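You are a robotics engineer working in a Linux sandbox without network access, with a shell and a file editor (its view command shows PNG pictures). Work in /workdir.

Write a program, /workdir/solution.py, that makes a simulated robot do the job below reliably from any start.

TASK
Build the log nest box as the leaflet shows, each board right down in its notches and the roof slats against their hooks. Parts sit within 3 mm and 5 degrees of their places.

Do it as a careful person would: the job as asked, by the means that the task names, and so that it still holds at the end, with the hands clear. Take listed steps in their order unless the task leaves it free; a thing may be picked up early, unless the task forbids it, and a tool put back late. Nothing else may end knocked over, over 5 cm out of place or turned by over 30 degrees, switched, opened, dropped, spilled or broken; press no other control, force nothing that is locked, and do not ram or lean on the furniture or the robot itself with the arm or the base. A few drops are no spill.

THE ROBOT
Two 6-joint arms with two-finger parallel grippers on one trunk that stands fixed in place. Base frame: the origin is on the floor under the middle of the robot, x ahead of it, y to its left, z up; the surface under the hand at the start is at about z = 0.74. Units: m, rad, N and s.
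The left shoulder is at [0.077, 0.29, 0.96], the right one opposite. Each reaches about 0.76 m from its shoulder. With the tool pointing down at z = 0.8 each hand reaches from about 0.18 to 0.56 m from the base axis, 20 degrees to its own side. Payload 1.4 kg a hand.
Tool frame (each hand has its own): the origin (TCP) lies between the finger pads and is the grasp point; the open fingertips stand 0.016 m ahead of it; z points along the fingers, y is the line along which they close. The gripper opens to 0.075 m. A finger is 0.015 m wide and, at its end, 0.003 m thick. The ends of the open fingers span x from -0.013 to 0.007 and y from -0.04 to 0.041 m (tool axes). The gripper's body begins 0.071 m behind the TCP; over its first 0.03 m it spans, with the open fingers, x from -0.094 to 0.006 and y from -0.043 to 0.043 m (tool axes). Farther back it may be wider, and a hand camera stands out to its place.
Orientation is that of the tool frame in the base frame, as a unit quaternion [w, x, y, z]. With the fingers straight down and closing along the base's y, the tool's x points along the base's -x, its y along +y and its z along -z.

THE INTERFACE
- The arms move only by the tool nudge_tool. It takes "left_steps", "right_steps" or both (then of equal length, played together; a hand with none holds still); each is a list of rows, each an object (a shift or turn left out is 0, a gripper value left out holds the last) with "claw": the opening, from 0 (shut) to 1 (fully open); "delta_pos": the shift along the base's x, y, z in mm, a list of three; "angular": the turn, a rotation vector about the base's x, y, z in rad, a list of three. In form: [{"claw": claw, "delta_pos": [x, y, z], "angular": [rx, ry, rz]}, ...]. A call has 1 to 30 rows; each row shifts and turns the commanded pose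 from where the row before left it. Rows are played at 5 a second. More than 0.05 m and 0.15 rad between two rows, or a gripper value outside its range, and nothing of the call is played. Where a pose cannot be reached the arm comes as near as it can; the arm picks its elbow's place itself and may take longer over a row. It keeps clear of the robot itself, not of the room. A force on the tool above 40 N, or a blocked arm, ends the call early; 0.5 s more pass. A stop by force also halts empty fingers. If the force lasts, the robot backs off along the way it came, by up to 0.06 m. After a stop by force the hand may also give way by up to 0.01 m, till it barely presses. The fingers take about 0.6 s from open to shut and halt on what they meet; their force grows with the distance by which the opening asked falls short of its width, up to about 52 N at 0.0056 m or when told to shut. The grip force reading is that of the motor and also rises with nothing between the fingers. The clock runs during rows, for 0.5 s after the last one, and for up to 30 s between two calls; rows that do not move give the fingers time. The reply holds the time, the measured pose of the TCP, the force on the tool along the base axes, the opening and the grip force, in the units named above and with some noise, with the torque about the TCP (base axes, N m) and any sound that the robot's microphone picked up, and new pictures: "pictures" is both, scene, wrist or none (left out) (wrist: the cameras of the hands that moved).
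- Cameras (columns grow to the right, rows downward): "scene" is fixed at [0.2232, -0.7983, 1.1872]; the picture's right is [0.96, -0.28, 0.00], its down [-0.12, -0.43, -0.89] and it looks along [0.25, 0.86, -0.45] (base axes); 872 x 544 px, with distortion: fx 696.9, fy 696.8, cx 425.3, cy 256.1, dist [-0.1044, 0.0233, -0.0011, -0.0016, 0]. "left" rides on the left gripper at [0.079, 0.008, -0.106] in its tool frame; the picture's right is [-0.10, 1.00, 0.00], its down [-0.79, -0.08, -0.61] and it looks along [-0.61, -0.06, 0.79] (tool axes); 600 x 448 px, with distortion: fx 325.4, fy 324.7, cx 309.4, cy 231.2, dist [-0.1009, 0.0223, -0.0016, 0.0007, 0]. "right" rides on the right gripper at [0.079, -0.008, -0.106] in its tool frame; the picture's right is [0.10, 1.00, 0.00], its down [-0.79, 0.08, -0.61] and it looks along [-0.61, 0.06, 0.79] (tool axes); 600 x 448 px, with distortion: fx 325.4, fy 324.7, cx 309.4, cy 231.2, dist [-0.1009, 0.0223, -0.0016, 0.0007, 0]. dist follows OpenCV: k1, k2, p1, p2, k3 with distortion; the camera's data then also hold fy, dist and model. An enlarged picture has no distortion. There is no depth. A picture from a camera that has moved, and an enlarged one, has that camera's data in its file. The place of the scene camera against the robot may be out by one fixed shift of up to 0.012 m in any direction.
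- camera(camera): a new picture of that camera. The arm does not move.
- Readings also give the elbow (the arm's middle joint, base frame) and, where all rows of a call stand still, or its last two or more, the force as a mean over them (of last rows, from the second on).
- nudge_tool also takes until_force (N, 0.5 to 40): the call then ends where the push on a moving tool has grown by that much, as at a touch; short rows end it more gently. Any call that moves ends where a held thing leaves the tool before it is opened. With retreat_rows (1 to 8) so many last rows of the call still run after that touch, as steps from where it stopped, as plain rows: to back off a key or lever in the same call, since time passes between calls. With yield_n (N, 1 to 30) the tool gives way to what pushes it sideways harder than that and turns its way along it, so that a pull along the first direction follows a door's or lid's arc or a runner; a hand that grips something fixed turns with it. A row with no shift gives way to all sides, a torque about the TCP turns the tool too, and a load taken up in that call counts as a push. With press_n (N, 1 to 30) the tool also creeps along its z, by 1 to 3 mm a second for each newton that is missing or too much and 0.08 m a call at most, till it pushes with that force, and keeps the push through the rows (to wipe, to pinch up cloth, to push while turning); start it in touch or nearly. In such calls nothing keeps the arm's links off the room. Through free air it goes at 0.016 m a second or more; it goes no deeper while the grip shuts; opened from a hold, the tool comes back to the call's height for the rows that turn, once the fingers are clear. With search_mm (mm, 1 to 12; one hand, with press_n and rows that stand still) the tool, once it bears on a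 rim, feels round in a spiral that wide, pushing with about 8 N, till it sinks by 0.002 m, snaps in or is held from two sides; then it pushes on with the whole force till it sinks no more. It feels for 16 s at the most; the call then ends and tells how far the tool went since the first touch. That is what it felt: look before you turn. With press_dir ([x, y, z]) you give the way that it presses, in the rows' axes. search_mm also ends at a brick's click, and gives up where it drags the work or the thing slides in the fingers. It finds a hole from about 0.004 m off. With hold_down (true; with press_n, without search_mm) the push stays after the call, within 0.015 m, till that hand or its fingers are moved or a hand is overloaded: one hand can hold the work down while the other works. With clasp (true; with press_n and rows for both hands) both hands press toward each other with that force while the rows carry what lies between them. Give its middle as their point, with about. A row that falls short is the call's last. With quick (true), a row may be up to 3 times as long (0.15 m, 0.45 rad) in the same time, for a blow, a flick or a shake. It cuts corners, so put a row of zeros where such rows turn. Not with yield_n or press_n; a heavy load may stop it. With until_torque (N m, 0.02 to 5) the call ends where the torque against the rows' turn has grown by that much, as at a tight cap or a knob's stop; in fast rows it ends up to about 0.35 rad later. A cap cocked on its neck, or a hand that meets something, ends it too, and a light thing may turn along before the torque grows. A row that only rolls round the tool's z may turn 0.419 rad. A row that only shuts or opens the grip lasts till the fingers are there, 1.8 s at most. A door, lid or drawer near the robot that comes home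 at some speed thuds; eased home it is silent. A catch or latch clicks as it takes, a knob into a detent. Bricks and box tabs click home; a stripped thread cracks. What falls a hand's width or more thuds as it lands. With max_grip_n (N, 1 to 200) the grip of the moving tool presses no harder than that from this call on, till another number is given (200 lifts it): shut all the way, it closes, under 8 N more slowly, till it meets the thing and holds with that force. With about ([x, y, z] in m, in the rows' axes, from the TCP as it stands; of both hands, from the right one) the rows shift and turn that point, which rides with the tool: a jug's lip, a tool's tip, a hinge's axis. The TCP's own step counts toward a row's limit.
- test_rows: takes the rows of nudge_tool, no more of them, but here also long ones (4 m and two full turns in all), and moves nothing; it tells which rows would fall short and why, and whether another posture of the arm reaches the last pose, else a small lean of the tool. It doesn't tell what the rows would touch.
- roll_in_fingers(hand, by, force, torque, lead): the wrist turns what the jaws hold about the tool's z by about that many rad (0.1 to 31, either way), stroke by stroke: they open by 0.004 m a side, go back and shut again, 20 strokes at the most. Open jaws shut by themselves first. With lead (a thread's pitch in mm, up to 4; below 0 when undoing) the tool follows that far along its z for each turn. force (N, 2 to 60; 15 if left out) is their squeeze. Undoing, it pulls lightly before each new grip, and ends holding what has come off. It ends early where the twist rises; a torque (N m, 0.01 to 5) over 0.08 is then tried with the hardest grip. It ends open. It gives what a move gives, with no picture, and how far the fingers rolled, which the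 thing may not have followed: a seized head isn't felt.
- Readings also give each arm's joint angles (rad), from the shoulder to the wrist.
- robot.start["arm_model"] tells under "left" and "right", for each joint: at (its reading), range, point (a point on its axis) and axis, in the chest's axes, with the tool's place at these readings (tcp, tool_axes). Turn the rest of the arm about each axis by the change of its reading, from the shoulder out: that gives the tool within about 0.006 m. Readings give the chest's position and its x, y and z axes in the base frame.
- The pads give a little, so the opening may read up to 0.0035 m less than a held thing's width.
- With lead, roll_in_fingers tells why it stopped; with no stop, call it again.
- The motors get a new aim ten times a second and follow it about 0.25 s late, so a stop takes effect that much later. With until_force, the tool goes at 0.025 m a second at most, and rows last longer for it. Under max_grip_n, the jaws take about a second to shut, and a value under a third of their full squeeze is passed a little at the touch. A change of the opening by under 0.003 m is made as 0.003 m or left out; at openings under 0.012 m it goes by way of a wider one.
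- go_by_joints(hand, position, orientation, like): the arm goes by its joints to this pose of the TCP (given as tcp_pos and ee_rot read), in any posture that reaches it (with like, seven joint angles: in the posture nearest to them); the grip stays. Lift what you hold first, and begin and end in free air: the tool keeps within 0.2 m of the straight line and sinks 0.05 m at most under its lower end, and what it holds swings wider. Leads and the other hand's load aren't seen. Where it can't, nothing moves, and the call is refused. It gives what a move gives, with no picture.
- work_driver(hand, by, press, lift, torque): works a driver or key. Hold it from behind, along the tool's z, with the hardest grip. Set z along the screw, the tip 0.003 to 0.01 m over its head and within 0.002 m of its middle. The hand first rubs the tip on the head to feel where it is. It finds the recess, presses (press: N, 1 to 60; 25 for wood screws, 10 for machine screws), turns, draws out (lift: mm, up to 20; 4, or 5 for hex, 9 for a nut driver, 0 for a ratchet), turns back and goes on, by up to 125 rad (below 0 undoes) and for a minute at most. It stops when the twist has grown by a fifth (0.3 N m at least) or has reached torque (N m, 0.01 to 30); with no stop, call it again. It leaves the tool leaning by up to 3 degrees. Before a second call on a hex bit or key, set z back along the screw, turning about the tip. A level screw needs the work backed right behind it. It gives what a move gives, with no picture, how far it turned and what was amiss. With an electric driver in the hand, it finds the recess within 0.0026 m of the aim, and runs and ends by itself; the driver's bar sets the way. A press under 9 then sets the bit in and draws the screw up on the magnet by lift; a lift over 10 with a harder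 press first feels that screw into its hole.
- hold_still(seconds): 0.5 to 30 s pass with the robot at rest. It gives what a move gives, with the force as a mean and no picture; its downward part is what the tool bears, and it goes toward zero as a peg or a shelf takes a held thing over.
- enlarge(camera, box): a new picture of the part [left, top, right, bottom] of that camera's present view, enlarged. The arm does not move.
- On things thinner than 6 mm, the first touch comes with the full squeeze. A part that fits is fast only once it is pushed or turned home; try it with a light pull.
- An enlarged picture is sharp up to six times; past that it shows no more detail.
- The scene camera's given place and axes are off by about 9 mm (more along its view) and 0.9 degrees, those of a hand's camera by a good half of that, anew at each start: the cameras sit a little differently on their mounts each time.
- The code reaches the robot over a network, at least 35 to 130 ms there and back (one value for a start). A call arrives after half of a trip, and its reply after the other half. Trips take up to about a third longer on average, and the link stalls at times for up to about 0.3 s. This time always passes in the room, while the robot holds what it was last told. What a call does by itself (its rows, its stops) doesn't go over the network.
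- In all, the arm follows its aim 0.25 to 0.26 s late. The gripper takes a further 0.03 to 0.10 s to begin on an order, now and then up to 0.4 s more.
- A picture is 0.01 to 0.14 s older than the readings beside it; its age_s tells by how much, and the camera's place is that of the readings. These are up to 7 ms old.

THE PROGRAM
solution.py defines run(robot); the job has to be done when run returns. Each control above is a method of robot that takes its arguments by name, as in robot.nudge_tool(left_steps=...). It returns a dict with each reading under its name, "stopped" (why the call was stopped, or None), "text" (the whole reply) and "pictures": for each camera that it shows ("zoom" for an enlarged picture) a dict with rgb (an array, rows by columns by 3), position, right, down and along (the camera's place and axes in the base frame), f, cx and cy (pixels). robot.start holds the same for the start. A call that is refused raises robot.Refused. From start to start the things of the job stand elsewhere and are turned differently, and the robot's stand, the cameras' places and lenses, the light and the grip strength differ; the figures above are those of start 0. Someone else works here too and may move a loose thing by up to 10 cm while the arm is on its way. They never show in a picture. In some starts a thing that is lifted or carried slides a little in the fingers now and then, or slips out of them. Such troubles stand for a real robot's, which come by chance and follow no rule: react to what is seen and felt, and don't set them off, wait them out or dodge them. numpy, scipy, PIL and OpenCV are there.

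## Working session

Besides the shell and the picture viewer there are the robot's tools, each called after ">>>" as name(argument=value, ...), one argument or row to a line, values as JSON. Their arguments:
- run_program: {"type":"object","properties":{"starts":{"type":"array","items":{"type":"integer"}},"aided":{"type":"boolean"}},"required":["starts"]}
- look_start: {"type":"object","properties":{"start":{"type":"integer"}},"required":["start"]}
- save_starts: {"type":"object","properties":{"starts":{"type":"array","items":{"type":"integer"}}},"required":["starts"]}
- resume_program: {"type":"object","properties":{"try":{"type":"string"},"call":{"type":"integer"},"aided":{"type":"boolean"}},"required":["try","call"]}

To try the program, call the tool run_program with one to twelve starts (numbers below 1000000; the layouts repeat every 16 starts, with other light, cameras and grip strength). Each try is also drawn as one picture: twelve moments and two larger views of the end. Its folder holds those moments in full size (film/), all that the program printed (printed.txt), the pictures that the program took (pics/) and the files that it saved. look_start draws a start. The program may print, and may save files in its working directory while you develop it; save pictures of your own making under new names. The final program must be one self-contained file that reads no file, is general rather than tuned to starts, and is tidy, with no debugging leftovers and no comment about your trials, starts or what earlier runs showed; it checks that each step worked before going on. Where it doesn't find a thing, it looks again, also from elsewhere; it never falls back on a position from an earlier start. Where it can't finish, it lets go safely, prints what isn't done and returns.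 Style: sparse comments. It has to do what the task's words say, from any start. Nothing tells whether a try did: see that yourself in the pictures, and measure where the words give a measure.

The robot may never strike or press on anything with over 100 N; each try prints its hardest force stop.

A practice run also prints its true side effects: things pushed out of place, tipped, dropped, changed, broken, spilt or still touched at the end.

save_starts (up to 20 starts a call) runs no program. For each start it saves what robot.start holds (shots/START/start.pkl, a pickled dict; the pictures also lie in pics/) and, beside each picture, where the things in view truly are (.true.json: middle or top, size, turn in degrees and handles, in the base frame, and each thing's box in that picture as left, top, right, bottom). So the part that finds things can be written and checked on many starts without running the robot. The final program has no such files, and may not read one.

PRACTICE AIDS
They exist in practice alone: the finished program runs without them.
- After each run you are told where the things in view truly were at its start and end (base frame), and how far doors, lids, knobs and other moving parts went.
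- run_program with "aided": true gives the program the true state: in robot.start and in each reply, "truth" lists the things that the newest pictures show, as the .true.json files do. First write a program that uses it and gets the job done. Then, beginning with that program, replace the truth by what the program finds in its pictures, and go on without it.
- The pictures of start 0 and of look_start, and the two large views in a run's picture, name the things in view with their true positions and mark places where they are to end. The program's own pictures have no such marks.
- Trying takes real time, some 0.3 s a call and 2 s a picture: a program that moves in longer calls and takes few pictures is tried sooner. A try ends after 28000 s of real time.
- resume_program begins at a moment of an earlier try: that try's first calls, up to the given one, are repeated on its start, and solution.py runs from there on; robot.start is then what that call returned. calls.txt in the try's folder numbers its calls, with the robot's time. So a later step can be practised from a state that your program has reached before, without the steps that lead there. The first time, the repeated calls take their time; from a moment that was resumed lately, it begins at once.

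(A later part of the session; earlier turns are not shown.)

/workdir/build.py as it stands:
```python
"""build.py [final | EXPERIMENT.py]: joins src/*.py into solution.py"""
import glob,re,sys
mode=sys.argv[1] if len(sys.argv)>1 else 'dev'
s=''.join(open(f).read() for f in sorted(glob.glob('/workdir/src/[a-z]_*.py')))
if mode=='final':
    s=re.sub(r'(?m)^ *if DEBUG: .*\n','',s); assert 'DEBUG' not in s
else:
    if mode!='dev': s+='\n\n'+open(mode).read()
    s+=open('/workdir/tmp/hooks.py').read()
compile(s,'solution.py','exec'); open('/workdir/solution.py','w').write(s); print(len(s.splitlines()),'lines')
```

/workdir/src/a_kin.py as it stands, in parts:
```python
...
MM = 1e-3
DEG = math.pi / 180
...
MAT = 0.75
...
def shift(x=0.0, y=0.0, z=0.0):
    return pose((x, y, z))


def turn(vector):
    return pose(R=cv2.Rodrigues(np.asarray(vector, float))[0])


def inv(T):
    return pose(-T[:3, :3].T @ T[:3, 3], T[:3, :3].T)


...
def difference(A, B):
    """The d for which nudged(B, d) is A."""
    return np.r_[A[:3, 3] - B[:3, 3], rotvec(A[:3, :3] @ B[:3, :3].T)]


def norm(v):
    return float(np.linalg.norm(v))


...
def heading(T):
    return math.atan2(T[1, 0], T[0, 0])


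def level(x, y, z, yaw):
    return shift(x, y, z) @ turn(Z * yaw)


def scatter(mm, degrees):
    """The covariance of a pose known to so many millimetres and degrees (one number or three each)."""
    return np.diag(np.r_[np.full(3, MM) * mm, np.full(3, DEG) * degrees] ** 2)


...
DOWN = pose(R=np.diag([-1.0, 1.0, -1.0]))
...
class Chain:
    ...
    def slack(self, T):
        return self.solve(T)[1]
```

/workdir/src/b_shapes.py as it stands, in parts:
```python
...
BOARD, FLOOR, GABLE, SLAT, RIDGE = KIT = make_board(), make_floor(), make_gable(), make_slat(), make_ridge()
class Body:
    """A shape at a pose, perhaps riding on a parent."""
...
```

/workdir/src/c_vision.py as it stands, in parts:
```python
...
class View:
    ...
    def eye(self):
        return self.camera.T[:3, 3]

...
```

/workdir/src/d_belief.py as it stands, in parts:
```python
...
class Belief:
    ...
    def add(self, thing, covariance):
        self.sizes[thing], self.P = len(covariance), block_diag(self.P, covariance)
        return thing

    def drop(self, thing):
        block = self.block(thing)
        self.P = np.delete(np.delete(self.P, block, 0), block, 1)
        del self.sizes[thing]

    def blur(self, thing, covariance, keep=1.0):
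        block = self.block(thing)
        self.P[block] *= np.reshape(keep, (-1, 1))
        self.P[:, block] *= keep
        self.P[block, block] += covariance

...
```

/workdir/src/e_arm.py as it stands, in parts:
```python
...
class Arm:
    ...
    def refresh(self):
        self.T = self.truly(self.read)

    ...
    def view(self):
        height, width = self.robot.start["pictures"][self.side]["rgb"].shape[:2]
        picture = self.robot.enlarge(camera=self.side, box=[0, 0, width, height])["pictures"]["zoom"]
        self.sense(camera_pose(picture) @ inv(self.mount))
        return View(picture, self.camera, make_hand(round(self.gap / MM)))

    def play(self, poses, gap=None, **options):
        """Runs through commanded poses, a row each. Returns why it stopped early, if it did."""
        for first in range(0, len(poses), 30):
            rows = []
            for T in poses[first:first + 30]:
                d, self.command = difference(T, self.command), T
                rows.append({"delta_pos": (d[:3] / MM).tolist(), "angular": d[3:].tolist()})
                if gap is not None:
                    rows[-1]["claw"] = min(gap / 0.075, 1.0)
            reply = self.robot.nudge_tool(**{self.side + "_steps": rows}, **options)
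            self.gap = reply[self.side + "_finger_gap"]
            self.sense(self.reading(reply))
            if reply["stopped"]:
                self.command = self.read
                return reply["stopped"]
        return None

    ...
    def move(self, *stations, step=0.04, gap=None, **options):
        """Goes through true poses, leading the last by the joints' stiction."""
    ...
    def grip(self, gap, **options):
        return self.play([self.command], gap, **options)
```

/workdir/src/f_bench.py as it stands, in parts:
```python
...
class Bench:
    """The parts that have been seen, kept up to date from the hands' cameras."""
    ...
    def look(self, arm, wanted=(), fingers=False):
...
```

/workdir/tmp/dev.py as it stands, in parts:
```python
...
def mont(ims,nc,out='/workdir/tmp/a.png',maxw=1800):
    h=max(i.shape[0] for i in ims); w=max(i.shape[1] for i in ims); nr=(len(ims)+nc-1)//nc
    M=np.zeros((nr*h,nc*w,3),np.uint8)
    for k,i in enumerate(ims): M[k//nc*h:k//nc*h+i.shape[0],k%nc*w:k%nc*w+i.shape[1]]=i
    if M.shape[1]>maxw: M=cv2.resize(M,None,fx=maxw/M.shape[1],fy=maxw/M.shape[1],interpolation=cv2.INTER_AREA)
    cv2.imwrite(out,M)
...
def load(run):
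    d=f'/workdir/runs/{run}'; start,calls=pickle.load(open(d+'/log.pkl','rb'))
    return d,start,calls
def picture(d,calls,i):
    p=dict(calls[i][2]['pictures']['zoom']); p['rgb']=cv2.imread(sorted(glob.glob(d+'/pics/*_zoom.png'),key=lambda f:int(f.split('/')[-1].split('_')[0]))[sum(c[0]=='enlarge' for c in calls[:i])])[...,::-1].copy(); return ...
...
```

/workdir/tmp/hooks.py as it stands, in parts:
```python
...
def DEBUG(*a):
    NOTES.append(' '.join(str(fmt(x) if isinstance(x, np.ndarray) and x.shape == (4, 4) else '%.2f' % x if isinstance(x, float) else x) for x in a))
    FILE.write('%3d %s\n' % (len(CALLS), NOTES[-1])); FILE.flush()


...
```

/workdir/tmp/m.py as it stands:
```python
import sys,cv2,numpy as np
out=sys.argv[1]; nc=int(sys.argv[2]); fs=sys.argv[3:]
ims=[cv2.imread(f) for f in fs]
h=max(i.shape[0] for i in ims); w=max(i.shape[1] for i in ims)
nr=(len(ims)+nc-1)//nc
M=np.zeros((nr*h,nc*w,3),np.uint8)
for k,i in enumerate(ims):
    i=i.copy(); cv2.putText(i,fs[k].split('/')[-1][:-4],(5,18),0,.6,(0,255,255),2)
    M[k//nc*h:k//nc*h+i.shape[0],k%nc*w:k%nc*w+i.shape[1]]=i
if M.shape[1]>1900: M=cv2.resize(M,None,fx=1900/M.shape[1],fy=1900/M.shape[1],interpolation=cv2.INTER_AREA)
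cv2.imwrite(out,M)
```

```bash
cd /workdir && python3 - <<'E'
s=open('src/e_arm.py').read()
s=s.replace('''            if reply["stopped"]:
                self.command = self.read
                return reply["stopped"]
''','''            stopped = reply["stopped"] or ("out of reach" if "out of reach" in reply["text"] else None)
            if stopped:
                self.command = self.read
                return stopped
''')
s=s.replace('''            self.gap = reply[self.side + "_finger_gap"]
''','''            self.gap, self.force = reply[self.side + "_finger_gap"], np.array(reply[self.side + "_force"])
''')
open('src/e_arm.py','w').write(s)
E
cat > tmp/exp4.py <<'E'
def tool(x,y,z,yaw=0,pitch=0,roll=0): return level(x,y,z,yaw*DEG)@DOWN@turn(Y*pitch*DEG)@turn(X*roll*DEG)
def grasp(x,z,flip=0,pitch=0,y=0): return turn(Z*flip*math.pi)@shift(x*MM,y*MM,z*MM)@DOWN@turn(Y*pitch*DEG)@shift(-1.5*MM,0,-16*MM)
def up(T,mm): return shift(z=mm*MM)@T
def err(a,T): 
    d=difference(a.T,T); return np.r_[d[:3]/MM,d[3:]/DEG]
def run(robot):
    B=Bench(robot); L,R=B.arms
    B.look(L,(),True); B.look(R,(),True)
    R.move(tool(.22,-.5,.97,-45,0))
    for x,y,z,yaw,p in ((.22,.24,.97,-10,0),(.40,.16,.97,-40,-10),(.24,.40,.97,0,0)):
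        L.move(tool(x,y,z,yaw,p)); B.look(L,KIT,True)
    F=[p for p in B.parts if p.shape is FLOOR][0]; DEBUG('floor',F.T,len(B.parts))
    g=max((grasp(0,17.5,f,0,y) for f in (0,1) for y in (52,-52)),key=lambda g:L.chain.slack(F.T@g)+0.1*(F.T@g)[1,3])
    L.move(up(F.T@g,110),gap=.034); B.look(L,(),True)
    L.move(up(F.T@g,35)); DEBUG('err',err(L,up(F.T@g,35))); B.look(L)
    for k in range(3):
        L.move(up(F.T@g,24)); DEBUG('err',err(L,up(F.T@g,24)))
    B.look(L); DEBUG('err',err(L,up(F.T@g,24)))
    L.move(F.T@g); DEBUG('err',err(L,F.T@g),L.force); L.move(F.T@g); DEBUG('err',err(L,F.T@g),L.force)
    L.grip(0); DEBUG('gap',L.gap*1000,err(L,F.T@g),L.force); L.view()
    T0=F.T.copy()
    L.move(up(T0@g,30)); DEBUG('err',err(L,up(T0@g,30)),L.force); L.view()
    T1=level(.42,.0,MAT,heading(T0)-50*DEG)
    L.move(up(T1@g,30)); L.view(); L.move(up(T1@g,-1)); DEBUG('err',err(L,T1@g),L.force)
    L.grip(.034); DEBUG('err',err(L,T1@g),L.force)
    F.local=T1; B.belief.blur(F,scatter((5,5,.3),(.2,.2,3))); B.belief.refresh()
    L.move(up(T1@g,100)); B.look(L); DEBUG('floor',F.T,T1)
    b=min((p for p in B.parts if p.shape is BOARD),key=lambda p:norm(p.T[:2,3]-[.27,.19]))
    g=max((grasp(-20,-3,f) for f in (0,1)),key=lambda g:L.chain.slack(b.T@g))
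    L.move(up(L.T,20),up(b.T@g,100)); B.look(L)
    for k in range(2):
        L.move(up(b.T@g,30)); DEBUG('err',err(L,up(b.T@g,30)))
    B.look(L); DEBUG('err',err(L,up(b.T@g,30)))
    L.move(b.T@g); DEBUG('err',err(L,b.T@g),L.force)
    L.grip(0); DEBUG('gap',L.gap*1000,err(L,b.T@g),L.force)
    local=inv(L.T)@b.T; B.belief.drop(b); b=B.belief.add(Body(BOARD,L.T@inv(g),L),scatter((3,0.3,3),(1,3,.5)))
    B.look(L); DEBUG('in hand',inv(g)@inv(b.local)@np.eye(4),difference(b.local,inv(g))*1000)
    L.move(up(L.T,90)); B.look(L); DEBUG('in hand',difference(b.local,inv(g))*1000)
    slots=[shift(x*MM,0,34.8*MM)@turn(Z*a*math.pi/2) for x in (52,-52) for a in (1,-1)]
    S=max(slots,key=lambda S:L.chain.slack(F.T@S@g))
    at=lambda h:up(F.T@S,h)@inv(b.local)
    L.move(at(70)); B.look(L)
    for h in (32,24,24,24):
        L.move(at(h)); DEBUG('err',h,err(L,at(h))); B.look(L); DEBUG('   seen',err(L,at(h)),difference(b.local,inv(g))*1000)
    for h in (14,4,-4):
        L.move(at(h)); DEBUG('err',h,err(L,at(0)),L.force); B.look(L); DEBUG('   seen',err(L,at(0)),difference(b.local,inv(g))*1000)
    L.grip(.034); DEBUG('err',err(L,at(0)),L.force)
    T=b.T; B.belief.drop(b); b=B.belief.add(Body(BOARD,F.T@S,F),scatter(2,2))
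    L.move(up(L.T,60)); B.look(L); DEBUG('placed',difference(b.local,S)*1000,F.T)
    L.move(tool(.22,.24,.97,-10,0)); B.look(L); DEBUG('placed',difference(b.local,S)*1000,F.T)
E
python3 build.py tmp/exp4.py
```

```text
1028 lines
```

>>> run_program(
  starts=[0],
)

```text
start 0: the program ran to its end; ended at 31 s after 9 calls; force stops 0; side effects: none; picture: runs/007_start0/film.png
truly, at the start (base frame, m): nest box floor middle [0.393, 0.032, 0.767], turned -26.0 degrees; notched wall board middle [0.27, 0.191, 0.77], turned 0.0 degrees; notched wall board middle [0.442, 0.19, 0.77], turned 0.0 degrees; notched wall board middle [0.27, 0.236, 0.77], turned 0.0 degrees; notched wall board middle [0.442, 0.235, 0.77], turned 0.0 degrees; notched wall board middle [0.27, 0.281, 0.77], turned 0.0 degrees; notched wall board middle [0.442, 0.28, 0.77], turned 0.0 degrees; notched wall board middle [0.27, 0.326, 0.77], turned 0.0 degrees; notched wall board middle [0.442, 0.325, 0.77], turned 0.0 degrees; notched wall board middle [0.27, 0.371, 0.77], turned 0.0 degrees; notched wall board middle [0.442, 0.37, 0.77], turned 0.0 degrees; entrance gable middle [0.272, -0.329, 0.781], turned 0.0 degrees; plain gable middle [0.44, -0.33, 0.781], turned 0.0 degrees; green roof slat middle [0.271, -0.159, 0.757], turned -90.0 degrees; green roof slat middle [0.441, -0.16, 0.757], turned -90.0 degrees; green roof slat middle [0.271, -0.239, 0.757], turned -90.0 degrees
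truly, at the end (base frame, m): nest box floor middle [0.393, 0.032, 0.767], turned -26.0 degrees; notched wall board middle [0.27, 0.191, 0.77], turned 0.0 degrees; notched wall board middle [0.442, 0.19, 0.77], turned 0.0 degrees; notched wall board middle [0.27, 0.236, 0.77], turned 0.0 degrees; notched wall board middle [0.442, 0.235, 0.77], turned 0.0 degrees; notched wall board middle [0.27, 0.281, 0.77], turned 0.0 degrees; notched wall board middle [0.442, 0.28, 0.77], turned 0.0 degrees; notched wall board middle [0.27, 0.326, 0.77], turned 0.0 degrees; notched wall board middle [0.442, 0.325, 0.77], turned 0.0 degrees; notched wall board middle [0.27, 0.371, 0.77], turned 0.0 degrees; notched wall board middle [0.442, 0.37, 0.77], turned 0.0 degrees; entrance gable middle [0.272, -0.329, 0.781], turned 0.0 degrees; plain gable middle [0.44, -0.33, 0.781], turned 0.0 degrees; green roof slat middle [0.271, -0.159, 0.757], turned -90.0 degrees; green roof slat middle [0.441, -0.16, 0.757], turned -90.0 degrees; green roof slat middle [0.271, -0.239, 0.757], turned -90.0 degrees
Traceback (most recent call last):
  File "solution.py", line 1023, in run
    inner_run(Recorder(robot))
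    ~~~~~~~~~^^^^^^^^^^^^^^^^^
  File "solution.py", line 935, in run
    F=[p for p in B.parts if p.shape is FLOOR][0]; DEBUG('floor',F.T,len(B.parts))
      ~~~~~~~~~~~~~~~~~~~~~~~~~~~~~~~~~~~~~~~~^^^
IndexError: list index out of range

calls 9, real 64 s, in calls 37 s
```

```bash
cd /workdir && cat runs/007_start0/notes.txt | cut -c1-150 | head -70; cat runs/007_start0/calls.txt; python3 tmp/m.py tmp/a.png 3 runs/007_start0/pics/*zoom.png
```

```text
  5 try wall board (265.5 363.8 769.8 | 2.9 tilt 0.0) 0.87 0.70 0.04 False True
  5 try wall board (272.5 188.9 769.8 | 2.1 tilt 0.0) 0.85 0.69 0.03 False True
  5 try ridge (420.1 94.0 750.0 | 155.9 tilt 0.0) 0.77 0.43 0.13 False True
  5 try ridge (414.9 96.0 751.1 | 156.2 tilt 3.7) 0.83 0.68 0.13 False False
  5 try ridge (246.4 15.5 750.0 | -87.6 tilt 0.0) 0.76 0.81 0.02 False True
  5 try ridge (246.5 9.5 752.2 | -88.0 tilt 2.0) 0.76 0.81 0.02 False False
  5 try wall board (271.2 237.4 769.8 | 2.3 tilt 0.0) 0.84 0.79 0.02 False True
  5 try wall board (267.1 326.4 769.8 | 2.6 tilt 0.0) 0.87 0.60 0.10 False True
  5 try wall board (445.1 199.0 769.8 | 2.2 tilt 0.0) 0.76 0.62 0.02 False True
  5 try wall board (445.7 199.0 770.7 | 2.3 tilt 1.0) 0.78 0.68 0.01 False False
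  5 try gable (271.8 281.2 750.0 | 2.4 tilt 0.1) 0.62 0.31 0.14 False True
  5 try gable (271.9 282.8 750.5 | 2.4 tilt 2.3) 0.74 0.33 0.14 False False
  5 try wall board (268.9 281.6 769.8 | 2.5 tilt 0.0) 0.89 0.82 0.03 False True
  5 try floor (401.9 37.8 750.0 | -24.3 tilt 0.0) 0.86 0.88 0.03 True True
  5 try wall board (296.8 282.5 769.8 | 2.3 tilt 0.0) 0.80 0.40 0.03 True True
  5 try gable (326.0 283.3 750.0 | 2.6 tilt 0.0) 0.63 0.46 0.12 True True
  5 try gable (327.5 285.1 749.4 | 2.4 tilt 2.5) 0.77 0.46 0.13 True False
  5 try wall board (322.5 283.4 769.8 | 2.3 tilt 0.0) 0.82 0.34 0.07 True True
  5 try gable (469.3 247.2 750.0 | 5.8 tilt 0.0) 0.56 0.32 0.13 False True
  5 try gable (468.4 243.5 751.5 | 3.2 tilt 4.4) 0.63 0.50 0.13 False False
  5 try gable (466.0 289.6 750.0 | 1.3 tilt 0.0) 0.59 0.46 0.08 False True
  5 try gable (464.1 290.5 751.5 | 1.9 tilt 2.1) 0.71 0.69 0.08 False False
  5 try ridge (244.6 14.5 750.0 | -87.6 tilt 0.0) 0.77 0.82 0.03 True True
  5 try ridge (245.0 12.9 749.6 | -87.5 tilt 0.8) 0.72 0.65 0.01 True False
  5 try ridge (337.5 72.4 750.0 | 66.0 tilt 0.0) 0.57 0.55 0.14 True True
  5 try ridge (337.8 72.1 746.0 | 66.4 tilt 3.5) 0.68 0.67 0.13 True False
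  5 try gable (369.0 25.9 756.0 | -149.0 tilt 90.0) 0.50 0.66 0.20 False True
  5 try gable (366.2 22.5 755.9 | -149.0 tilt 88.6) 0.47 0.64 0.19 False False
  5 try ridge (291.6 439.3 750.0 | -177.3 tilt 0.0) 0.26 0.02 0.17 False True
  5 try ridge (371.0 -5.0 750.0 | 155.7 tilt 0.0) 0.48 0.41 0.12 False True
  5 try ridge (371.4 -5.2 749.8 | 155.8 tilt 0.3) 0.48 0.41 0.12 False False
  5 try wall board (342.5 52.5 756.0 | -114.4 tilt 90.0) 0.54 0.53 0.08 True True
  5 try wall board (342.6 51.3 754.4 | -114.3 tilt 88.5) 0.55 0.52 0.07 True False
  5 try gable (309.2 26.0 756.0 | 66.1 tilt 90.0) 0.36 0.13 0.04 False True
  5 try gable (308.3 24.4 755.8 | 65.4 tilt 86.8) 0.34 0.06 0.04 False False
  5 try wall board (368.8 -16.4 756.0 | -24.3 tilt 90.0) 0.53 0.53 0.09 False True
  5 try wall board (368.6 -16.6 755.5 | -24.5 tilt 89.4) 0.54 0.54 0.08 False False
  7 lost gable (465.8 286.6 752.0 | 0.2 tilt 2.5)
  7 try floor (397.4 36.3 749.9 | 154.4 tilt 0.2) 0.79 0.79 0.02 True True
  7 try floor (398.8 34.9 747.0 | 154.7 tilt 1.6) 0.87 0.83 0.02 True False
  7 try roof slat (330.7 -233.1 754.0 | 178.8 tilt 0.0) 0.72 0.01 0.02 False True
  7 try roof slat (330.5 -233.3 754.5 | 179.1 tilt 0.7) 0.71 0.04 0.02 False False
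  7 try roof slat (350.3 -153.6 754.0 | 179.0 tilt 0.0) 0.69 0.01 0.03 False True
  7 try roof slat (350.5 -153.2 754.7 | 179.3 tilt 0.5) 0.68 0.02 0.03 False False
  7 try roof slat (358.8 -153.5 754.0 | 179.2 tilt 0.0) 0.72 0.02 0.03 False True
  7 try roof slat (360.5 -153.4 754.6 | 179.3 tilt 0.5) 0.71 0.00 0.04 False False
  7 try ridge (344.2 71.2 750.0 | -115.0 tilt 0.0) 0.41 0.49 0.11 False True
  7 try ridge (348.0 70.5 747.3 | -114.8 tilt 6.5) 0.55 0.68 0.10 False False
  7 try ridge (343.8 -292.2 750.0 | -7.2 tilt 0.0) 0.39 0.23 0.30 False True
  7 try ridge (347.6 -298.9 749.6 | -3.4 tilt 1.2) 0.47 0.14 0.24 False False
  7 try gable (322.8 -309.6 756.0 | -13.3 tilt 90.0) 0.42 0.36 0.04 False True
  7 try gable (322.1 -309.9 756.3 | -9.8 tilt 87.7) 0.48 0.42 0.04 False False
  7 try gable (819.5 213.3 756.0 | -86.8 tilt 90.0) 0.38 0.18 0.04 False True
  7 try gable (819.8 211.2 756.5 | -91.8 tilt 88.2) 0.41 0.23 0.04 False False
  7 try wall board (362.1 -7.5 769.8 | -26.6 tilt 0.0) 0.48 0.39 0.08 False True
  7 try wall board (362.7 -4.8 773.7 | -26.1 tilt 0.7) 0.50 0.42 0.09 False False
  7 try wall board (355.1 -329.6 756.0 | 178.2 tilt 90.0) 0.47 0.03 0.17 False True
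  7 try wall board (358.3 -321.1 756.6 | 177.1 tilt 84.8) 0.54 0.15 0.28 False False
  7 try ridge (530.4 71.7 750.0 | 91.1 tilt 0.0) 0.27 0.04 0.11 False True
  7 try ridge (527.0 157.0 750.0 | -86.7 tilt 0.0) 0.21 0.05 0.14 False True
  7 try gable (295.3 -352.4 756.0 | 141.4 tilt 90.0) 0.39 0.43 0.09 False True
  7 try gable (296.0 -356.0 756.7 | 142.0 tilt 87.8) 0.47 0.58 0.04 False False
  9 try floor (392.4 37.7 750.0 | -25.4 tilt 0.1) 0.89 0.89 0.02 True True
  9 try wall board (437.7 331.5 769.8 | -179.1 tilt 0.0) 0.82 0.72 0.08 False True
  9 try wall board (436.5 376.6 769.8 | 1.1 tilt 0.0) 0.70 0.63 0.06 False True
  9 try wall board (436.6 376.2 769.7 | 1.2 tilt 1.0) 0.69 0.63 0.05 False False
  9 try wall board (438.1 286.5 769.8 | 0.9 tilt 0.0) 0.76 0.67 0.03 False True
  9 try wall board (438.0 286.1 770.2 | 1.1 tilt 1.6) 0.78 0.67 0.03 False False
  9 try ridge (330.6 82.6 750.0 | 64.2 tilt 0.0) 0.61 0.54 0.12 False True
  9 try ridge (329.7 84.0 750.6 | 65.1 tilt 1.5) 0.66 0.62 0.13 False False
1 0.1 s enlarge
2 0.2 s enlarge
3 3.5 s nudge_tool
4 5.2 s nudge_tool
5 5.2 s enlarge
6 24.6 s nudge_tool
7 24.6 s enlarge
8 31.1 s nudge_tool
9 31.2 s enlarge
```

View /workdir/tmp/a.png

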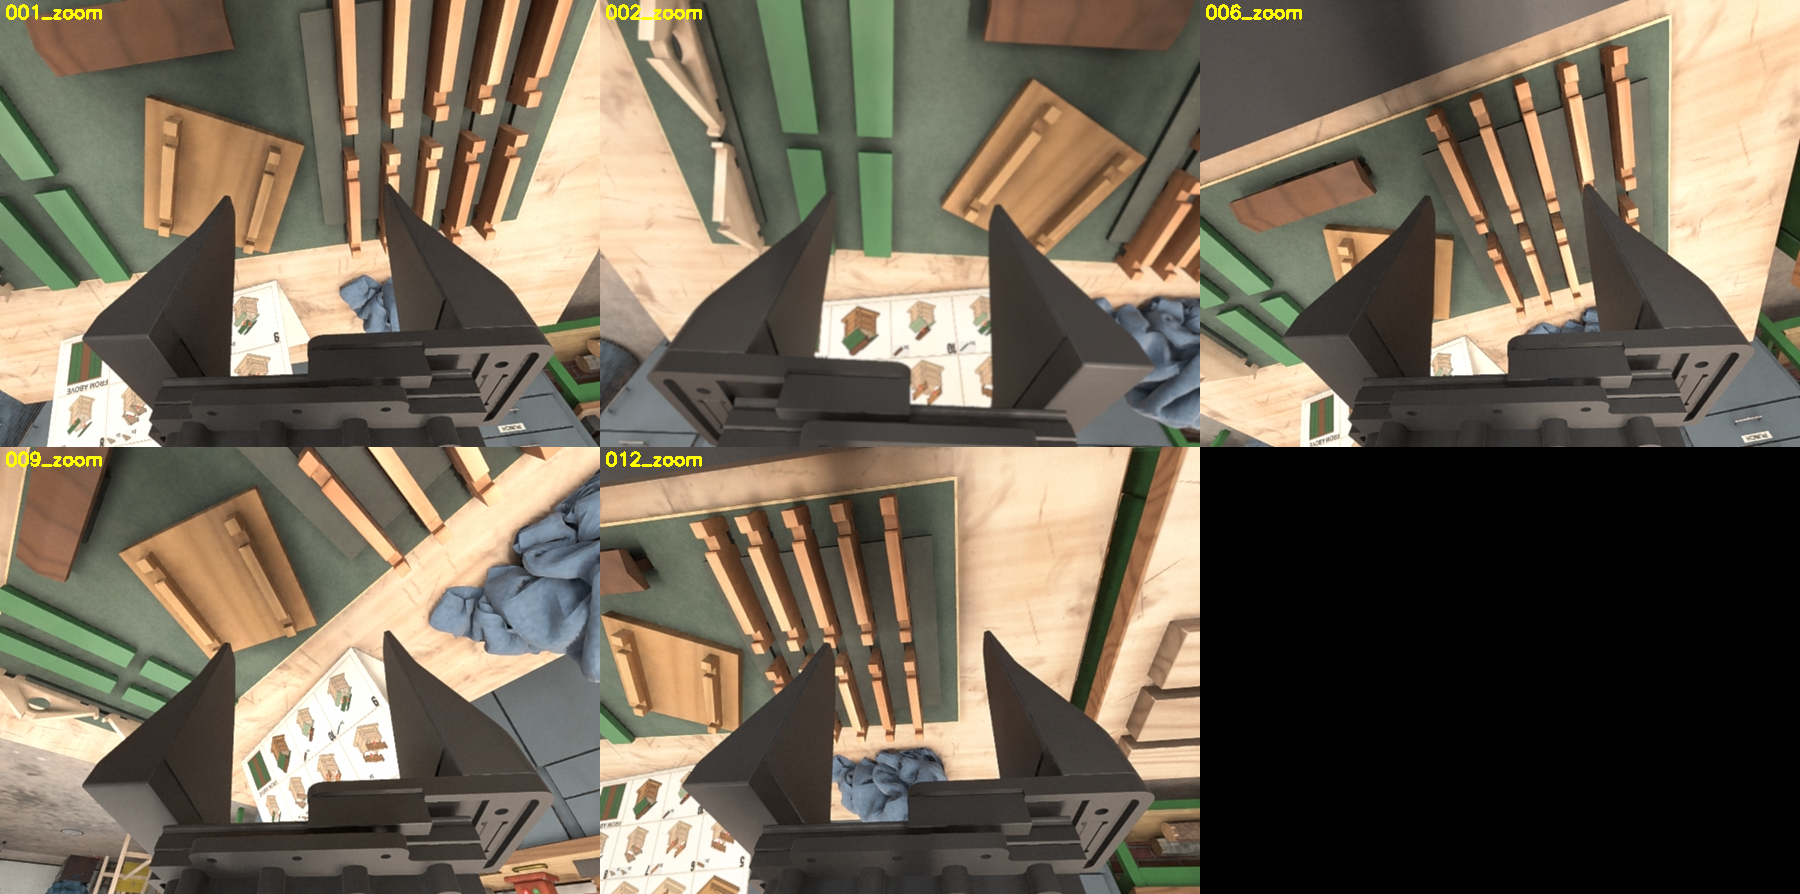

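```bash
cd /workdir && cat > tmp/exp5.py <<'E'
def tool(x,y,z,yaw=0,pitch=0,roll=0): return level(x,y,z,yaw*DEG)@DOWN@turn(Y*pitch*DEG)@turn(X*roll*DEG)
def run(robot):
    B=Bench(robot); L,R=B.arms
    L.view(); R.view()
    R.move(tool(.22,-.5,.97,-45,0))
    for arm in (L,R):
        s=arm.sign
        for x,y,z,yaw,p in ((.30,.12,.97,-25,0),(.42,.16,.97,-40,-10),(.44,.36,.97,20,-10),(.26,.36,.97,0,0),(.22,.5,.97,45,0)):
            if s<0 and y==.5: continue
            arm.move(tool(x,s*y,z,s*yaw,p)); arm.view()
E
python3 build.py tmp/exp5.py
```

```text
988 lines
```

>>> run_program(
  starts=[17,18,19,22,23,25,27,28],
)

```text
start 17: the program ran to its end; ended at 24 s after 21 calls; force stops 0; side effects: none; picture: runs/008_start17/film.png
truly, at the start (base frame, m): nest box floor middle [0.432, -0.012, 0.767], turned -87.0 degrees; notched wall board middle [0.302, 0.156, 0.77], turned 3.0 degrees; notched wall board middle [0.587, 0.104, 0.752], turned 76.0 degrees; notched wall board middle [0.299, 0.201, 0.77], turned 3.0 degrees; notched wall board middle [0.471, 0.21, 0.77], turned 3.0 degrees; notched wall board middle [0.297, 0.246, 0.77], turned 3.0 degrees; notched wall board middle [0.469, 0.255, 0.77], turned 3.0 degrees; notched wall board middle [0.295, 0.291, 0.77], turned 3.0 degrees; notched wall board middle [0.466, 0.3, 0.77], turned 3.0 degrees; notched wall board middle [0.292, 0.336, 0.77], turned 3.0 degrees; notched wall board middle [0.464, 0.345, 0.77], turned 3.0 degrees; entrance gable middle [0.331, -0.363, 0.781], turned 3.0 degrees; plain gable middle [0.499, -0.354, 0.781], turned 3.0 degrees; green roof slat middle [0.321, -0.193, 0.757], turned -87.0 degrees; green roof slat middle [0.491, -0.184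, 0.757], turned -87.0 degrees; green roof slat middle [0.325, -0.273, 0.757], turned -87.0 degrees
truly, at the end (base frame, m): nest box floor middle [0.432, -0.012, 0.767], turned -87.0 degrees; notched wall board middle [0.302, 0.156, 0.77], turned 3.0 degrees; notched wall board middle [0.587, 0.104, 0.752], turned 76.0 degrees; notched wall board middle [0.299, 0.201, 0.77], turned 3.0 degrees; notched wall board middle [0.471, 0.21, 0.77], turned 3.0 degrees; notched wall board middle [0.297, 0.246, 0.77], turned 3.0 degrees; notched wall board middle [0.469, 0.255, 0.77], turned 3.0 degrees; notched wall board middle [0.295, 0.291, 0.77], turned 3.0 degrees; notched wall board middle [0.466, 0.3, 0.77], turned 3.0 degrees; notched wall board middle [0.292, 0.336, 0.77], turned 3.0 degrees; notched wall board middle [0.464, 0.345, 0.77], turned 3.0 degrees; entrance gable middle [0.331, -0.363, 0.781], turned 3.0 degrees; plain gable middle [0.499, -0.354, 0.781], turned 3.0 degrees; green roof slat middle [0.321, -0.193, 0.757], turned -87.0 degrees; green roof slat middle [0.491, -0.184, 0.757], turned -87.0 degrees; green roof slat middle [0.325, -0.273, 0.757], turned -87.0 degrees
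calls 21, real 44 s, in calls 44 s

start 18: the program ran to its end; ended at 24 s after 21 calls; force stops 0; side effects: none; picture: runs/008_start18/film.png
truly, at the start (base frame, m): nest box floor middle [0.418, -0.092, 0.767], turned -169.0 degrees; notched wall board middle [0.311, 0.106, 0.77], turned -8.0 degrees; notched wall board middle [0.482, 0.081, 0.77], turned -8.0 degrees; notched wall board middle [0.318, 0.15, 0.77], turned -8.0 degrees; notched wall board middle [0.488, 0.125, 0.77], turned -8.0 degrees; notched wall board middle [0.324, 0.195, 0.77], turned -8.0 degrees; notched wall board middle [0.495, 0.17, 0.77], turned -8.0 degrees; notched wall board middle [0.331, 0.239, 0.77], turned -8.0 degrees; notched wall board middle [0.501, 0.214, 0.77], turned -8.0 degrees; notched wall board middle [0.338, 0.284, 0.77], turned -8.0 degrees; notched wall board middle [0.508, 0.259, 0.77], turned -8.0 degrees; entrance gable middle [0.238, -0.409, 0.781], turned -8.0 degrees; plain gable middle [0.404, -0.433, 0.781], turned -8.0 degrees; green roof slat middle [0.268, -0.216, 0.757], turned -92.0 degrees; green roof slat middle [0.43, -0.265, 0.757], turned -98.0 degrees; green roof slat middle [0.25, -0.32, 0.757], turned -98.0 degrees
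truly, at the end (base frame, m): nest box floor middle [0.418, -0.092, 0.767], turned -169.0 degrees; notched wall board middle [0.311, 0.106, 0.77], turned -8.0 degrees; notched wall board middle [0.482, 0.081, 0.77], turned -8.0 degrees; notched wall board middle [0.318, 0.15, 0.77], turned -8.0 degrees; notched wall board middle [0.488, 0.125, 0.77], turned -8.0 degrees; notched wall board middle [0.324, 0.195, 0.77], turned -8.0 degrees; notched wall board middle [0.495, 0.17, 0.77], turned -8.0 degrees; notched wall board middle [0.331, 0.239, 0.77], turned -8.0 degrees; notched wall board middle [0.501, 0.214, 0.77], turned -8.0 degrees; notched wall board middle [0.338, 0.284, 0.77], turned -8.0 degrees; notched wall board middle [0.508, 0.259, 0.77], turned -8.0 degrees; entrance gable middle [0.238, -0.409, 0.781], turned -8.0 degrees; plain gable middle [0.404, -0.433, 0.781], turned -8.0 degrees; green roof slat middle [0.268, -0.216, 0.757], turned -92.0 degrees; green roof slat middle [0.43, -0.265, 0.757], turned -98.0 degrees; green roof slat middle [0.25, -0.32, 0.757], turned -98.0 degrees
calls 21, real 47 s, in calls 47 s

start 19: the program ran to its end; ended at 24 s after 21 calls; force stops 0; side effects: none; picture: runs/008_start19/film.png
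truly, at the start (base frame, m): nest box floor middle [0.39, 0.011, 0.767], turned -92.0 degrees; notched wall board middle [0.257, 0.133, 0.77], turned 2.0 degrees; notched wall board middle [0.541, 0.08, 0.746], turned -85.0 degrees; notched wall board middle [0.255, 0.178, 0.77], turned 2.0 degrees; notched wall board middle [0.427, 0.183, 0.77], turned 2.0 degrees; notched wall board middle [0.254, 0.223, 0.77], turned 2.0 degrees; notched wall board middle [0.426, 0.228, 0.77], turned 2.0 degrees; notched wall board middle [0.253, 0.268, 0.77], turned 2.0 degrees; notched wall board middle [0.425, 0.273, 0.77], turned 2.0 degrees; notched wall board middle [0.252, 0.313, 0.77], turned 2.0 degrees; notched wall board middle [0.424, 0.318, 0.77], turned 2.0 degrees; entrance gable middle [0.273, -0.387, 0.781], turned 2.0 degrees; plain gable middle [0.441, -0.382, 0.781], turned 2.0 degrees; green roof slat middle [0.268, -0.217, 0.757], turned -88.0 degrees; green roof slat middle [0.438, -0.212, 0.757], turned -88.0 degrees; green roof slat middle [0.27, -0.297, 0.757], turned -88.0 degrees
truly, at the end (base frame, m): nest box floor middle [0.39, 0.011, 0.767], turned -92.0 degrees; notched wall board middle [0.257, 0.133, 0.77], turned 2.0 degrees; notched wall board middle [0.541, 0.08, 0.746], turned -85.0 degrees; notched wall board middle [0.255, 0.178, 0.77], turned 2.0 degrees; notched wall board middle [0.427, 0.183, 0.77], turned 2.0 degrees; notched wall board middle [0.254, 0.223, 0.77], turned 2.0 degrees; notched wall board middle [0.426, 0.228, 0.77], turned 2.0 degrees; notched wall board middle [0.253, 0.268, 0.77], turned 2.0 degrees; notched wall board middle [0.425, 0.273, 0.77], turned 2.0 degrees; notched wall board middle [0.252, 0.313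, 0.77], turned 2.0 degrees; notched wall board middle [0.424, 0.318, 0.77], turned 2.0 degrees; entrance gable middle [0.273, -0.387, 0.781], turned 2.0 degrees; plain gable middle [0.441, -0.382, 0.781], turned 2.0 degrees; green roof slat middle [0.268, -0.217, 0.757], turned -88.0 degrees; green roof slat middle [0.438, -0.212, 0.757], turned -88.0 degrees; green roof slat middle [0.27, -0.297, 0.757], turned -88.0 degrees
calls 21, real 45 s, in calls 45 s

start 22: the program ran to its end; ended at 23 s after 21 calls; force stops 0; side effects: none; picture: runs/008_start22/film.png
truly, at the start (base frame, m): nest box floor middle [0.46, -0.041, 0.767], turned -48.0 degrees; notched wall board middle [0.356, 0.166, 0.77], turned -7.0 degrees; notched wall board middle [0.527, 0.144, 0.77], turned -7.0 degrees; notched wall board middle [0.362, 0.211, 0.77], turned -7.0 degrees; notched wall board middle [0.533, 0.189, 0.77], turned -7.0 degrees; notched wall board middle [0.368, 0.256, 0.77], turned -7.0 degrees; notched wall board middle [0.538, 0.233, 0.77], turned -7.0 degrees; notched wall board middle [0.374, 0.3, 0.77], turned -7.0 degrees; notched wall board middle [0.544, 0.278, 0.77], turned -7.0 degrees; notched wall board middle [0.38, 0.345, 0.77], turned -7.0 degrees; notched wall board middle [0.55, 0.323, 0.77], turned -7.0 degrees; entrance gable middle [0.29, -0.349, 0.781], turned -7.0 degrees; plain gable middle [0.457, -0.371, 0.781], turned -7.0 degrees; green roof slat middle [0.311, -0.181, 0.757], turned -97.0 degrees; green roof slat middle [0.48, -0.203, 0.757], turned -97.0 degrees; green roof slat middle [0.301, -0.26, 0.757], turned -97.0 degrees
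truly, at the end (base frame, m): nest box floor middle [0.46, -0.041, 0.767], turned -48.0 degrees; notched wall board middle [0.356, 0.166, 0.77], turned -7.0 degrees; notched wall board middle [0.527, 0.144, 0.77], turned -7.0 degrees; notched wall board middle [0.362, 0.211, 0.77], turned -7.0 degrees; notched wall board middle [0.533, 0.189, 0.77], turned -7.0 degrees; notched wall board middle [0.368, 0.256, 0.77], turned -7.0 degrees; notched wall board middle [0.538, 0.233, 0.77], turned -7.0 degrees; notched wall board middle [0.374, 0.3, 0.77], turned -7.0 degrees; notched wall board middle [0.544, 0.278, 0.77], turned -7.0 degrees; notched wall board middle [0.38, 0.345, 0.77], turned -7.0 degrees; notched wall board middle [0.55, 0.323, 0.77], turned -7.0 degrees; entrance gable middle [0.29, -0.349, 0.781], turned -7.0 degrees; plain gable middle [0.457, -0.371, 0.781], turned -7.0 degrees; green roof slat middle [0.311, -0.181, 0.757], turned -97.0 degrees; green roof slat middle [0.48, -0.203, 0.757], turned -97.0 degrees; green roof slat middle [0.301, -0.26, 0.757], turned -97.0 degrees
calls 21, real 45 s, in calls 45 s

start 23: the program ran to its end; ended at 25 s after 21 calls; force stops 0; side effects: none; picture: runs/008_start23/film.png
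truly, at the start (base frame, m): nest box floor middle [0.414, 0.0, 0.767], turned 91.0 degrees; notched wall board middle [0.299, 0.153, 0.77], turned -2.0 degrees; notched wall board middle [0.471, 0.146, 0.77], turned -2.0 degrees; notched wall board middle [0.301, 0.198, 0.77], turned -2.0 degrees; notched wall board middle [0.473, 0.191, 0.77], turned -2.0 degrees; notched wall board middle [0.303, 0.243, 0.77], turned -2.0 degrees; notched wall board middle [0.475, 0.236, 0.77], turned -2.0 degrees; notched wall board middle [0.305, 0.288, 0.77], turned -2.0 degrees; notched wall board middle [0.476, 0.281, 0.77], turned -2.0 degrees; notched wall board middle [0.306, 0.333, 0.77], turned -2.0 degrees; notched wall board middle [0.478, 0.326, 0.77], turned -2.0 degrees; entrance gable middle [0.282, -0.367, 0.781], turned -2.0 degrees; plain gable middle [0.45, -0.373, 0.781], turned -2.0 degrees; green roof slat middle [0.287, -0.197, 0.757], turned -92.0 degrees; green roof slat middle [0.457, -0.204, 0.757], turned -92.0 degrees; green roof slat middle [0.284, -0.277, 0.757], turned -92.0 degrees
truly, at the end (base frame, m): nest box floor middle [0.414, 0.0, 0.767], turned 91.0 degrees; notched wall board middle [0.299, 0.153, 0.77], turned -2.0 degrees; notched wall board middle [0.471, 0.146, 0.77], turned -2.0 degrees; notched wall board middle [0.301, 0.198, 0.77], turned -2.0 degrees; notched wall board middle [0.473, 0.191, 0.77], turned -2.0 degrees; notched wall board middle [0.303, 0.243, 0.77], turned -2.0 degrees; notched wall board middle [0.475, 0.236, 0.77], turned -2.0 degrees; notched wall board middle [0.305, 0.288, 0.77], turned -2.0 degrees; notched wall board middle [0.476, 0.281, 0.77], turned -2.0 degrees; notched wall board middle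 [0.306, 0.333, 0.77], turned -2.0 degrees; notched wall board middle [0.478, 0.326, 0.77], turned -2.0 degrees; entrance gable middle [0.282, -0.367, 0.781], turned -2.0 degrees; plain gable middle [0.45, -0.373, 0.781], turned -2.0 degrees; green roof slat middle [0.287, -0.197, 0.757], turned -92.0 degrees; green roof slat middle [0.457, -0.204, 0.757], turned -92.0 degrees; green roof slat middle [0.284, -0.277, 0.757], turned -92.0 degrees
calls 21, real 49 s, in calls 49 s

start 25: the program ran to its end; ended at 23 s after 21 calls; force stops 0; side effects: none; picture: runs/008_start25/film.png
truly, at the start (base frame, m): nest box floor middle [0.416, -0.029, 0.767], turned -84.0 degrees; notched wall board middle [0.276, 0.132, 0.77], turned 6.0 degrees; notched wall board middle [0.447, 0.151, 0.77], turned 6.0 degrees; notched wall board middle [0.271, 0.176, 0.77], turned 6.0 degrees; notched wall board middle [0.442, 0.195, 0.77], turned 6.0 degrees; notched wall board middle [0.266, 0.221, 0.77], turned 6.0 degrees; notched wall board middle [0.437, 0.24, 0.77], turned 6.0 degrees; notched wall board middle [0.261, 0.266, 0.77], turned 6.0 degrees; notched wall board middle [0.432, 0.285, 0.77], turned 6.0 degrees; notched wall board middle [0.256, 0.311, 0.77], turned 6.0 degrees; notched wall board middle [0.427, 0.33, 0.77], turned 6.0 degrees; entrance gable middle [0.336, -0.385, 0.781], turned 6.0 degrees; plain gable middle [0.503, -0.366, 0.781], turned 6.0 degrees; green roof slat middle [0.316, -0.216, 0.757], turned -84.0 degrees; green roof slat middle [0.485, -0.197, 0.757], turned -84.0 degrees; green roof slat middle [0.324, -0.326, 0.757], turned -94.0 degrees
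truly, at the end (base frame, m): nest box floor middle [0.416, -0.029, 0.767], turned -84.0 degrees; notched wall board middle [0.276, 0.132, 0.77], turned 6.0 degrees; notched wall board middle [0.447, 0.151, 0.77], turned 6.0 degrees; notched wall board middle [0.271, 0.176, 0.77], turned 6.0 degrees; notched wall board middle [0.442, 0.195, 0.77], turned 6.0 degrees; notched wall board middle [0.266, 0.221, 0.77], turned 6.0 degrees; notched wall board middle [0.437, 0.24, 0.77], turned 6.0 degrees; notched wall board middle [0.261, 0.266, 0.77], turned 6.0 degrees; notched wall board middle [0.432, 0.285, 0.77], turned 6.0 degrees; notched wall board middle [0.256, 0.311, 0.77], turned 6.0 degrees; notched wall board middle [0.427, 0.33, 0.77], turned 6.0 degrees; entrance gable middle [0.336, -0.385, 0.781], turned 6.0 degrees; plain gable middle [0.503, -0.366, 0.781], turned 6.0 degrees; green roof slat middle [0.316, -0.216, 0.757], turned -84.0 degrees; green roof slat middle [0.485, -0.197, 0.757], turned -84.0 degrees; green roof slat middle [0.324, -0.326, 0.757], turned -94.0 degrees
calls 21, real 46 s, in calls 46 s

start 27: the program ran to its end; ended at 22 s after 21 calls; force stops 0; side effects: none; picture: runs/008_start27/film.png
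truly, at the start (base frame, m): nest box floor middle [0.476, -0.09, 0.767], turned -121.0 degrees; notched wall board middle [0.391, 0.119, 0.77], turned -7.0 degrees; notched wall board middle [0.562, 0.098, 0.77], turned -7.0 degrees; notched wall board middle [0.397, 0.164, 0.77], turned -7.0 degrees; notched wall board middle [0.568, 0.143, 0.77], turned -7.0 degrees; notched wall board middle [0.402, 0.209, 0.77], turned -7.0 degrees; notched wall board middle [0.573, 0.188, 0.77], turned -7.0 degrees; notched wall board middle [0.408, 0.253, 0.77], turned -7.0 degrees; notched wall board middle [0.578, 0.233, 0.77], turned -7.0 degrees; notched wall board middle [0.413, 0.298, 0.77], turned -7.0 degrees; notched wall board middle [0.584, 0.277, 0.77], turned -7.0 degrees; entrance gable middle [0.331, -0.397, 0.781], turned -7.0 degrees; plain gable middle [0.498, -0.417, 0.781], turned -7.0 degrees; green roof slat middle [0.35, -0.228, 0.757], turned -97.0 degrees; green roof slat middle [0.519, -0.249, 0.757], turned -97.0 degrees; green roof slat middle [0.341, -0.308, 0.757], turned -97.0 degrees
truly, at the end (base frame, m): nest box floor middle [0.476, -0.09, 0.767], turned -121.0 degrees; notched wall board middle [0.391, 0.119, 0.77], turned -7.0 degrees; notched wall board middle [0.562, 0.098, 0.77], turned -7.0 degrees; notched wall board middle [0.397, 0.164, 0.77], turned -7.0 degrees; notched wall board middle [0.568, 0.143, 0.77], turned -7.0 degrees; notched wall board middle [0.402, 0.209, 0.77], turned -7.0 degrees; notched wall board middle [0.573, 0.188, 0.77], turned -7.0 degrees; notched wall board middle [0.408, 0.253, 0.77], turned -7.0 degrees; notched wall board middle [0.578, 0.233, 0.77], turned -7.0 degrees; notched wall board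 middle [0.413, 0.298, 0.77], turned -7.0 degrees; notched wall board middle [0.584, 0.277, 0.77], turned -7.0 degrees; entrance gable middle [0.331, -0.397, 0.781], turned -7.0 degrees; plain gable middle [0.498, -0.417, 0.781], turned -7.0 degrees; green roof slat middle [0.35, -0.228, 0.757], turned -97.0 degrees; green roof slat middle [0.519, -0.249, 0.757], turned -97.0 degrees; green roof slat middle [0.341, -0.308, 0.757], turned -97.0 degrees
calls 21, real 45 s, in calls 45 s

start 28: the program ran to its end; ended at 23 s after 21 calls; force stops 0; side effects: none; picture: runs/008_start28/film.png
truly, at the start (base frame, m): nest box floor middle [0.454, -0.105, 0.767], turned -101.0 degrees; notched wall board middle [0.37, 0.09, 0.77], turned -11.0 degrees; notched wall board middle [0.539, 0.056, 0.77], turned -11.0 degrees; notched wall board middle [0.379, 0.134, 0.77], turned -11.0 degrees; notched wall board middle [0.548, 0.1, 0.77], turned -11.0 degrees; notched wall board middle [0.388, 0.178, 0.77], turned -11.0 degrees; notched wall board middle [0.557, 0.144, 0.77], turned -11.0 degrees; notched wall board middle [0.397, 0.223, 0.77], turned -11.0 degrees; notched wall board middle [0.565, 0.189, 0.77], turned -11.0 degrees; notched wall board middle [0.406, 0.267, 0.77], turned -11.0 degrees; notched wall board middle [0.574, 0.233, 0.77], turned -11.0 degrees; entrance gable middle [0.269, -0.42, 0.781], turned -11.0 degrees; plain gable middle [0.434, -0.453, 0.781], turned -11.0 degrees; green roof slat middle [0.302, -0.253, 0.757], turned -101.0 degrees; green roof slat middle [0.468, -0.287, 0.757], turned -101.0 degrees; green roof slat middle [0.286, -0.331, 0.757], turned -101.0 degrees
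truly, at the end (base frame, m): nest box floor middle [0.454, -0.105, 0.767], turned -101.0 degrees; notched wall board middle [0.37, 0.09, 0.77], turned -11.0 degrees; notched wall board middle [0.539, 0.056, 0.77], turned -11.0 degrees; notched wall board middle [0.379, 0.134, 0.77], turned -11.0 degrees; notched wall board middle [0.548, 0.1, 0.77], turned -11.0 degrees; notched wall board middle [0.388, 0.178, 0.77], turned -11.0 degrees; notched wall board middle [0.557, 0.144, 0.77], turned -11.0 degrees; notched wall board middle [0.397, 0.223, 0.77], turned -11.0 degrees; notched wall board middle [0.565, 0.189, 0.77], turned -11.0 degrees; notched wall board middle [0.406, 0.267, 0.77], turned -11.0 degrees; notched wall board middle [0.574, 0.233, 0.77], turned -11.0 degrees; entrance gable middle [0.269, -0.42, 0.781], turned -11.0 degrees; plain gable middle [0.434, -0.453, 0.781], turned -11.0 degrees; green roof slat middle [0.302, -0.253, 0.757], turned -101.0 degrees; green roof slat middle [0.468, -0.287, 0.757], turned -101.0 degrees; green roof slat middle [0.286, -0.331, 0.757], turned -101.0 degrees
calls 21, real 46 s, in calls 45 s
```

```bash
cd /workdir && cat > tmp/t18.py <<'E'
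exec(open('/workdir/tmp/dev.py').read())
ims=[]
for n in (17,18,19,22,23,25,27,28):
    d,start,calls=load(f'008_start{n}')
    idx=[i for i,c in enumerate(calls) if c[0]=='enlarge']
    for k in (2,7): ims.append(cv2.resize(picture(d,calls,idx[k])['rgb'][:340,:,::-1],None,fx=.7,fy=.7,interpolation=cv2.INTER_AREA))
mont(ims,4)
E
python3 tmp/t18.py
```

```text
(no output)
```

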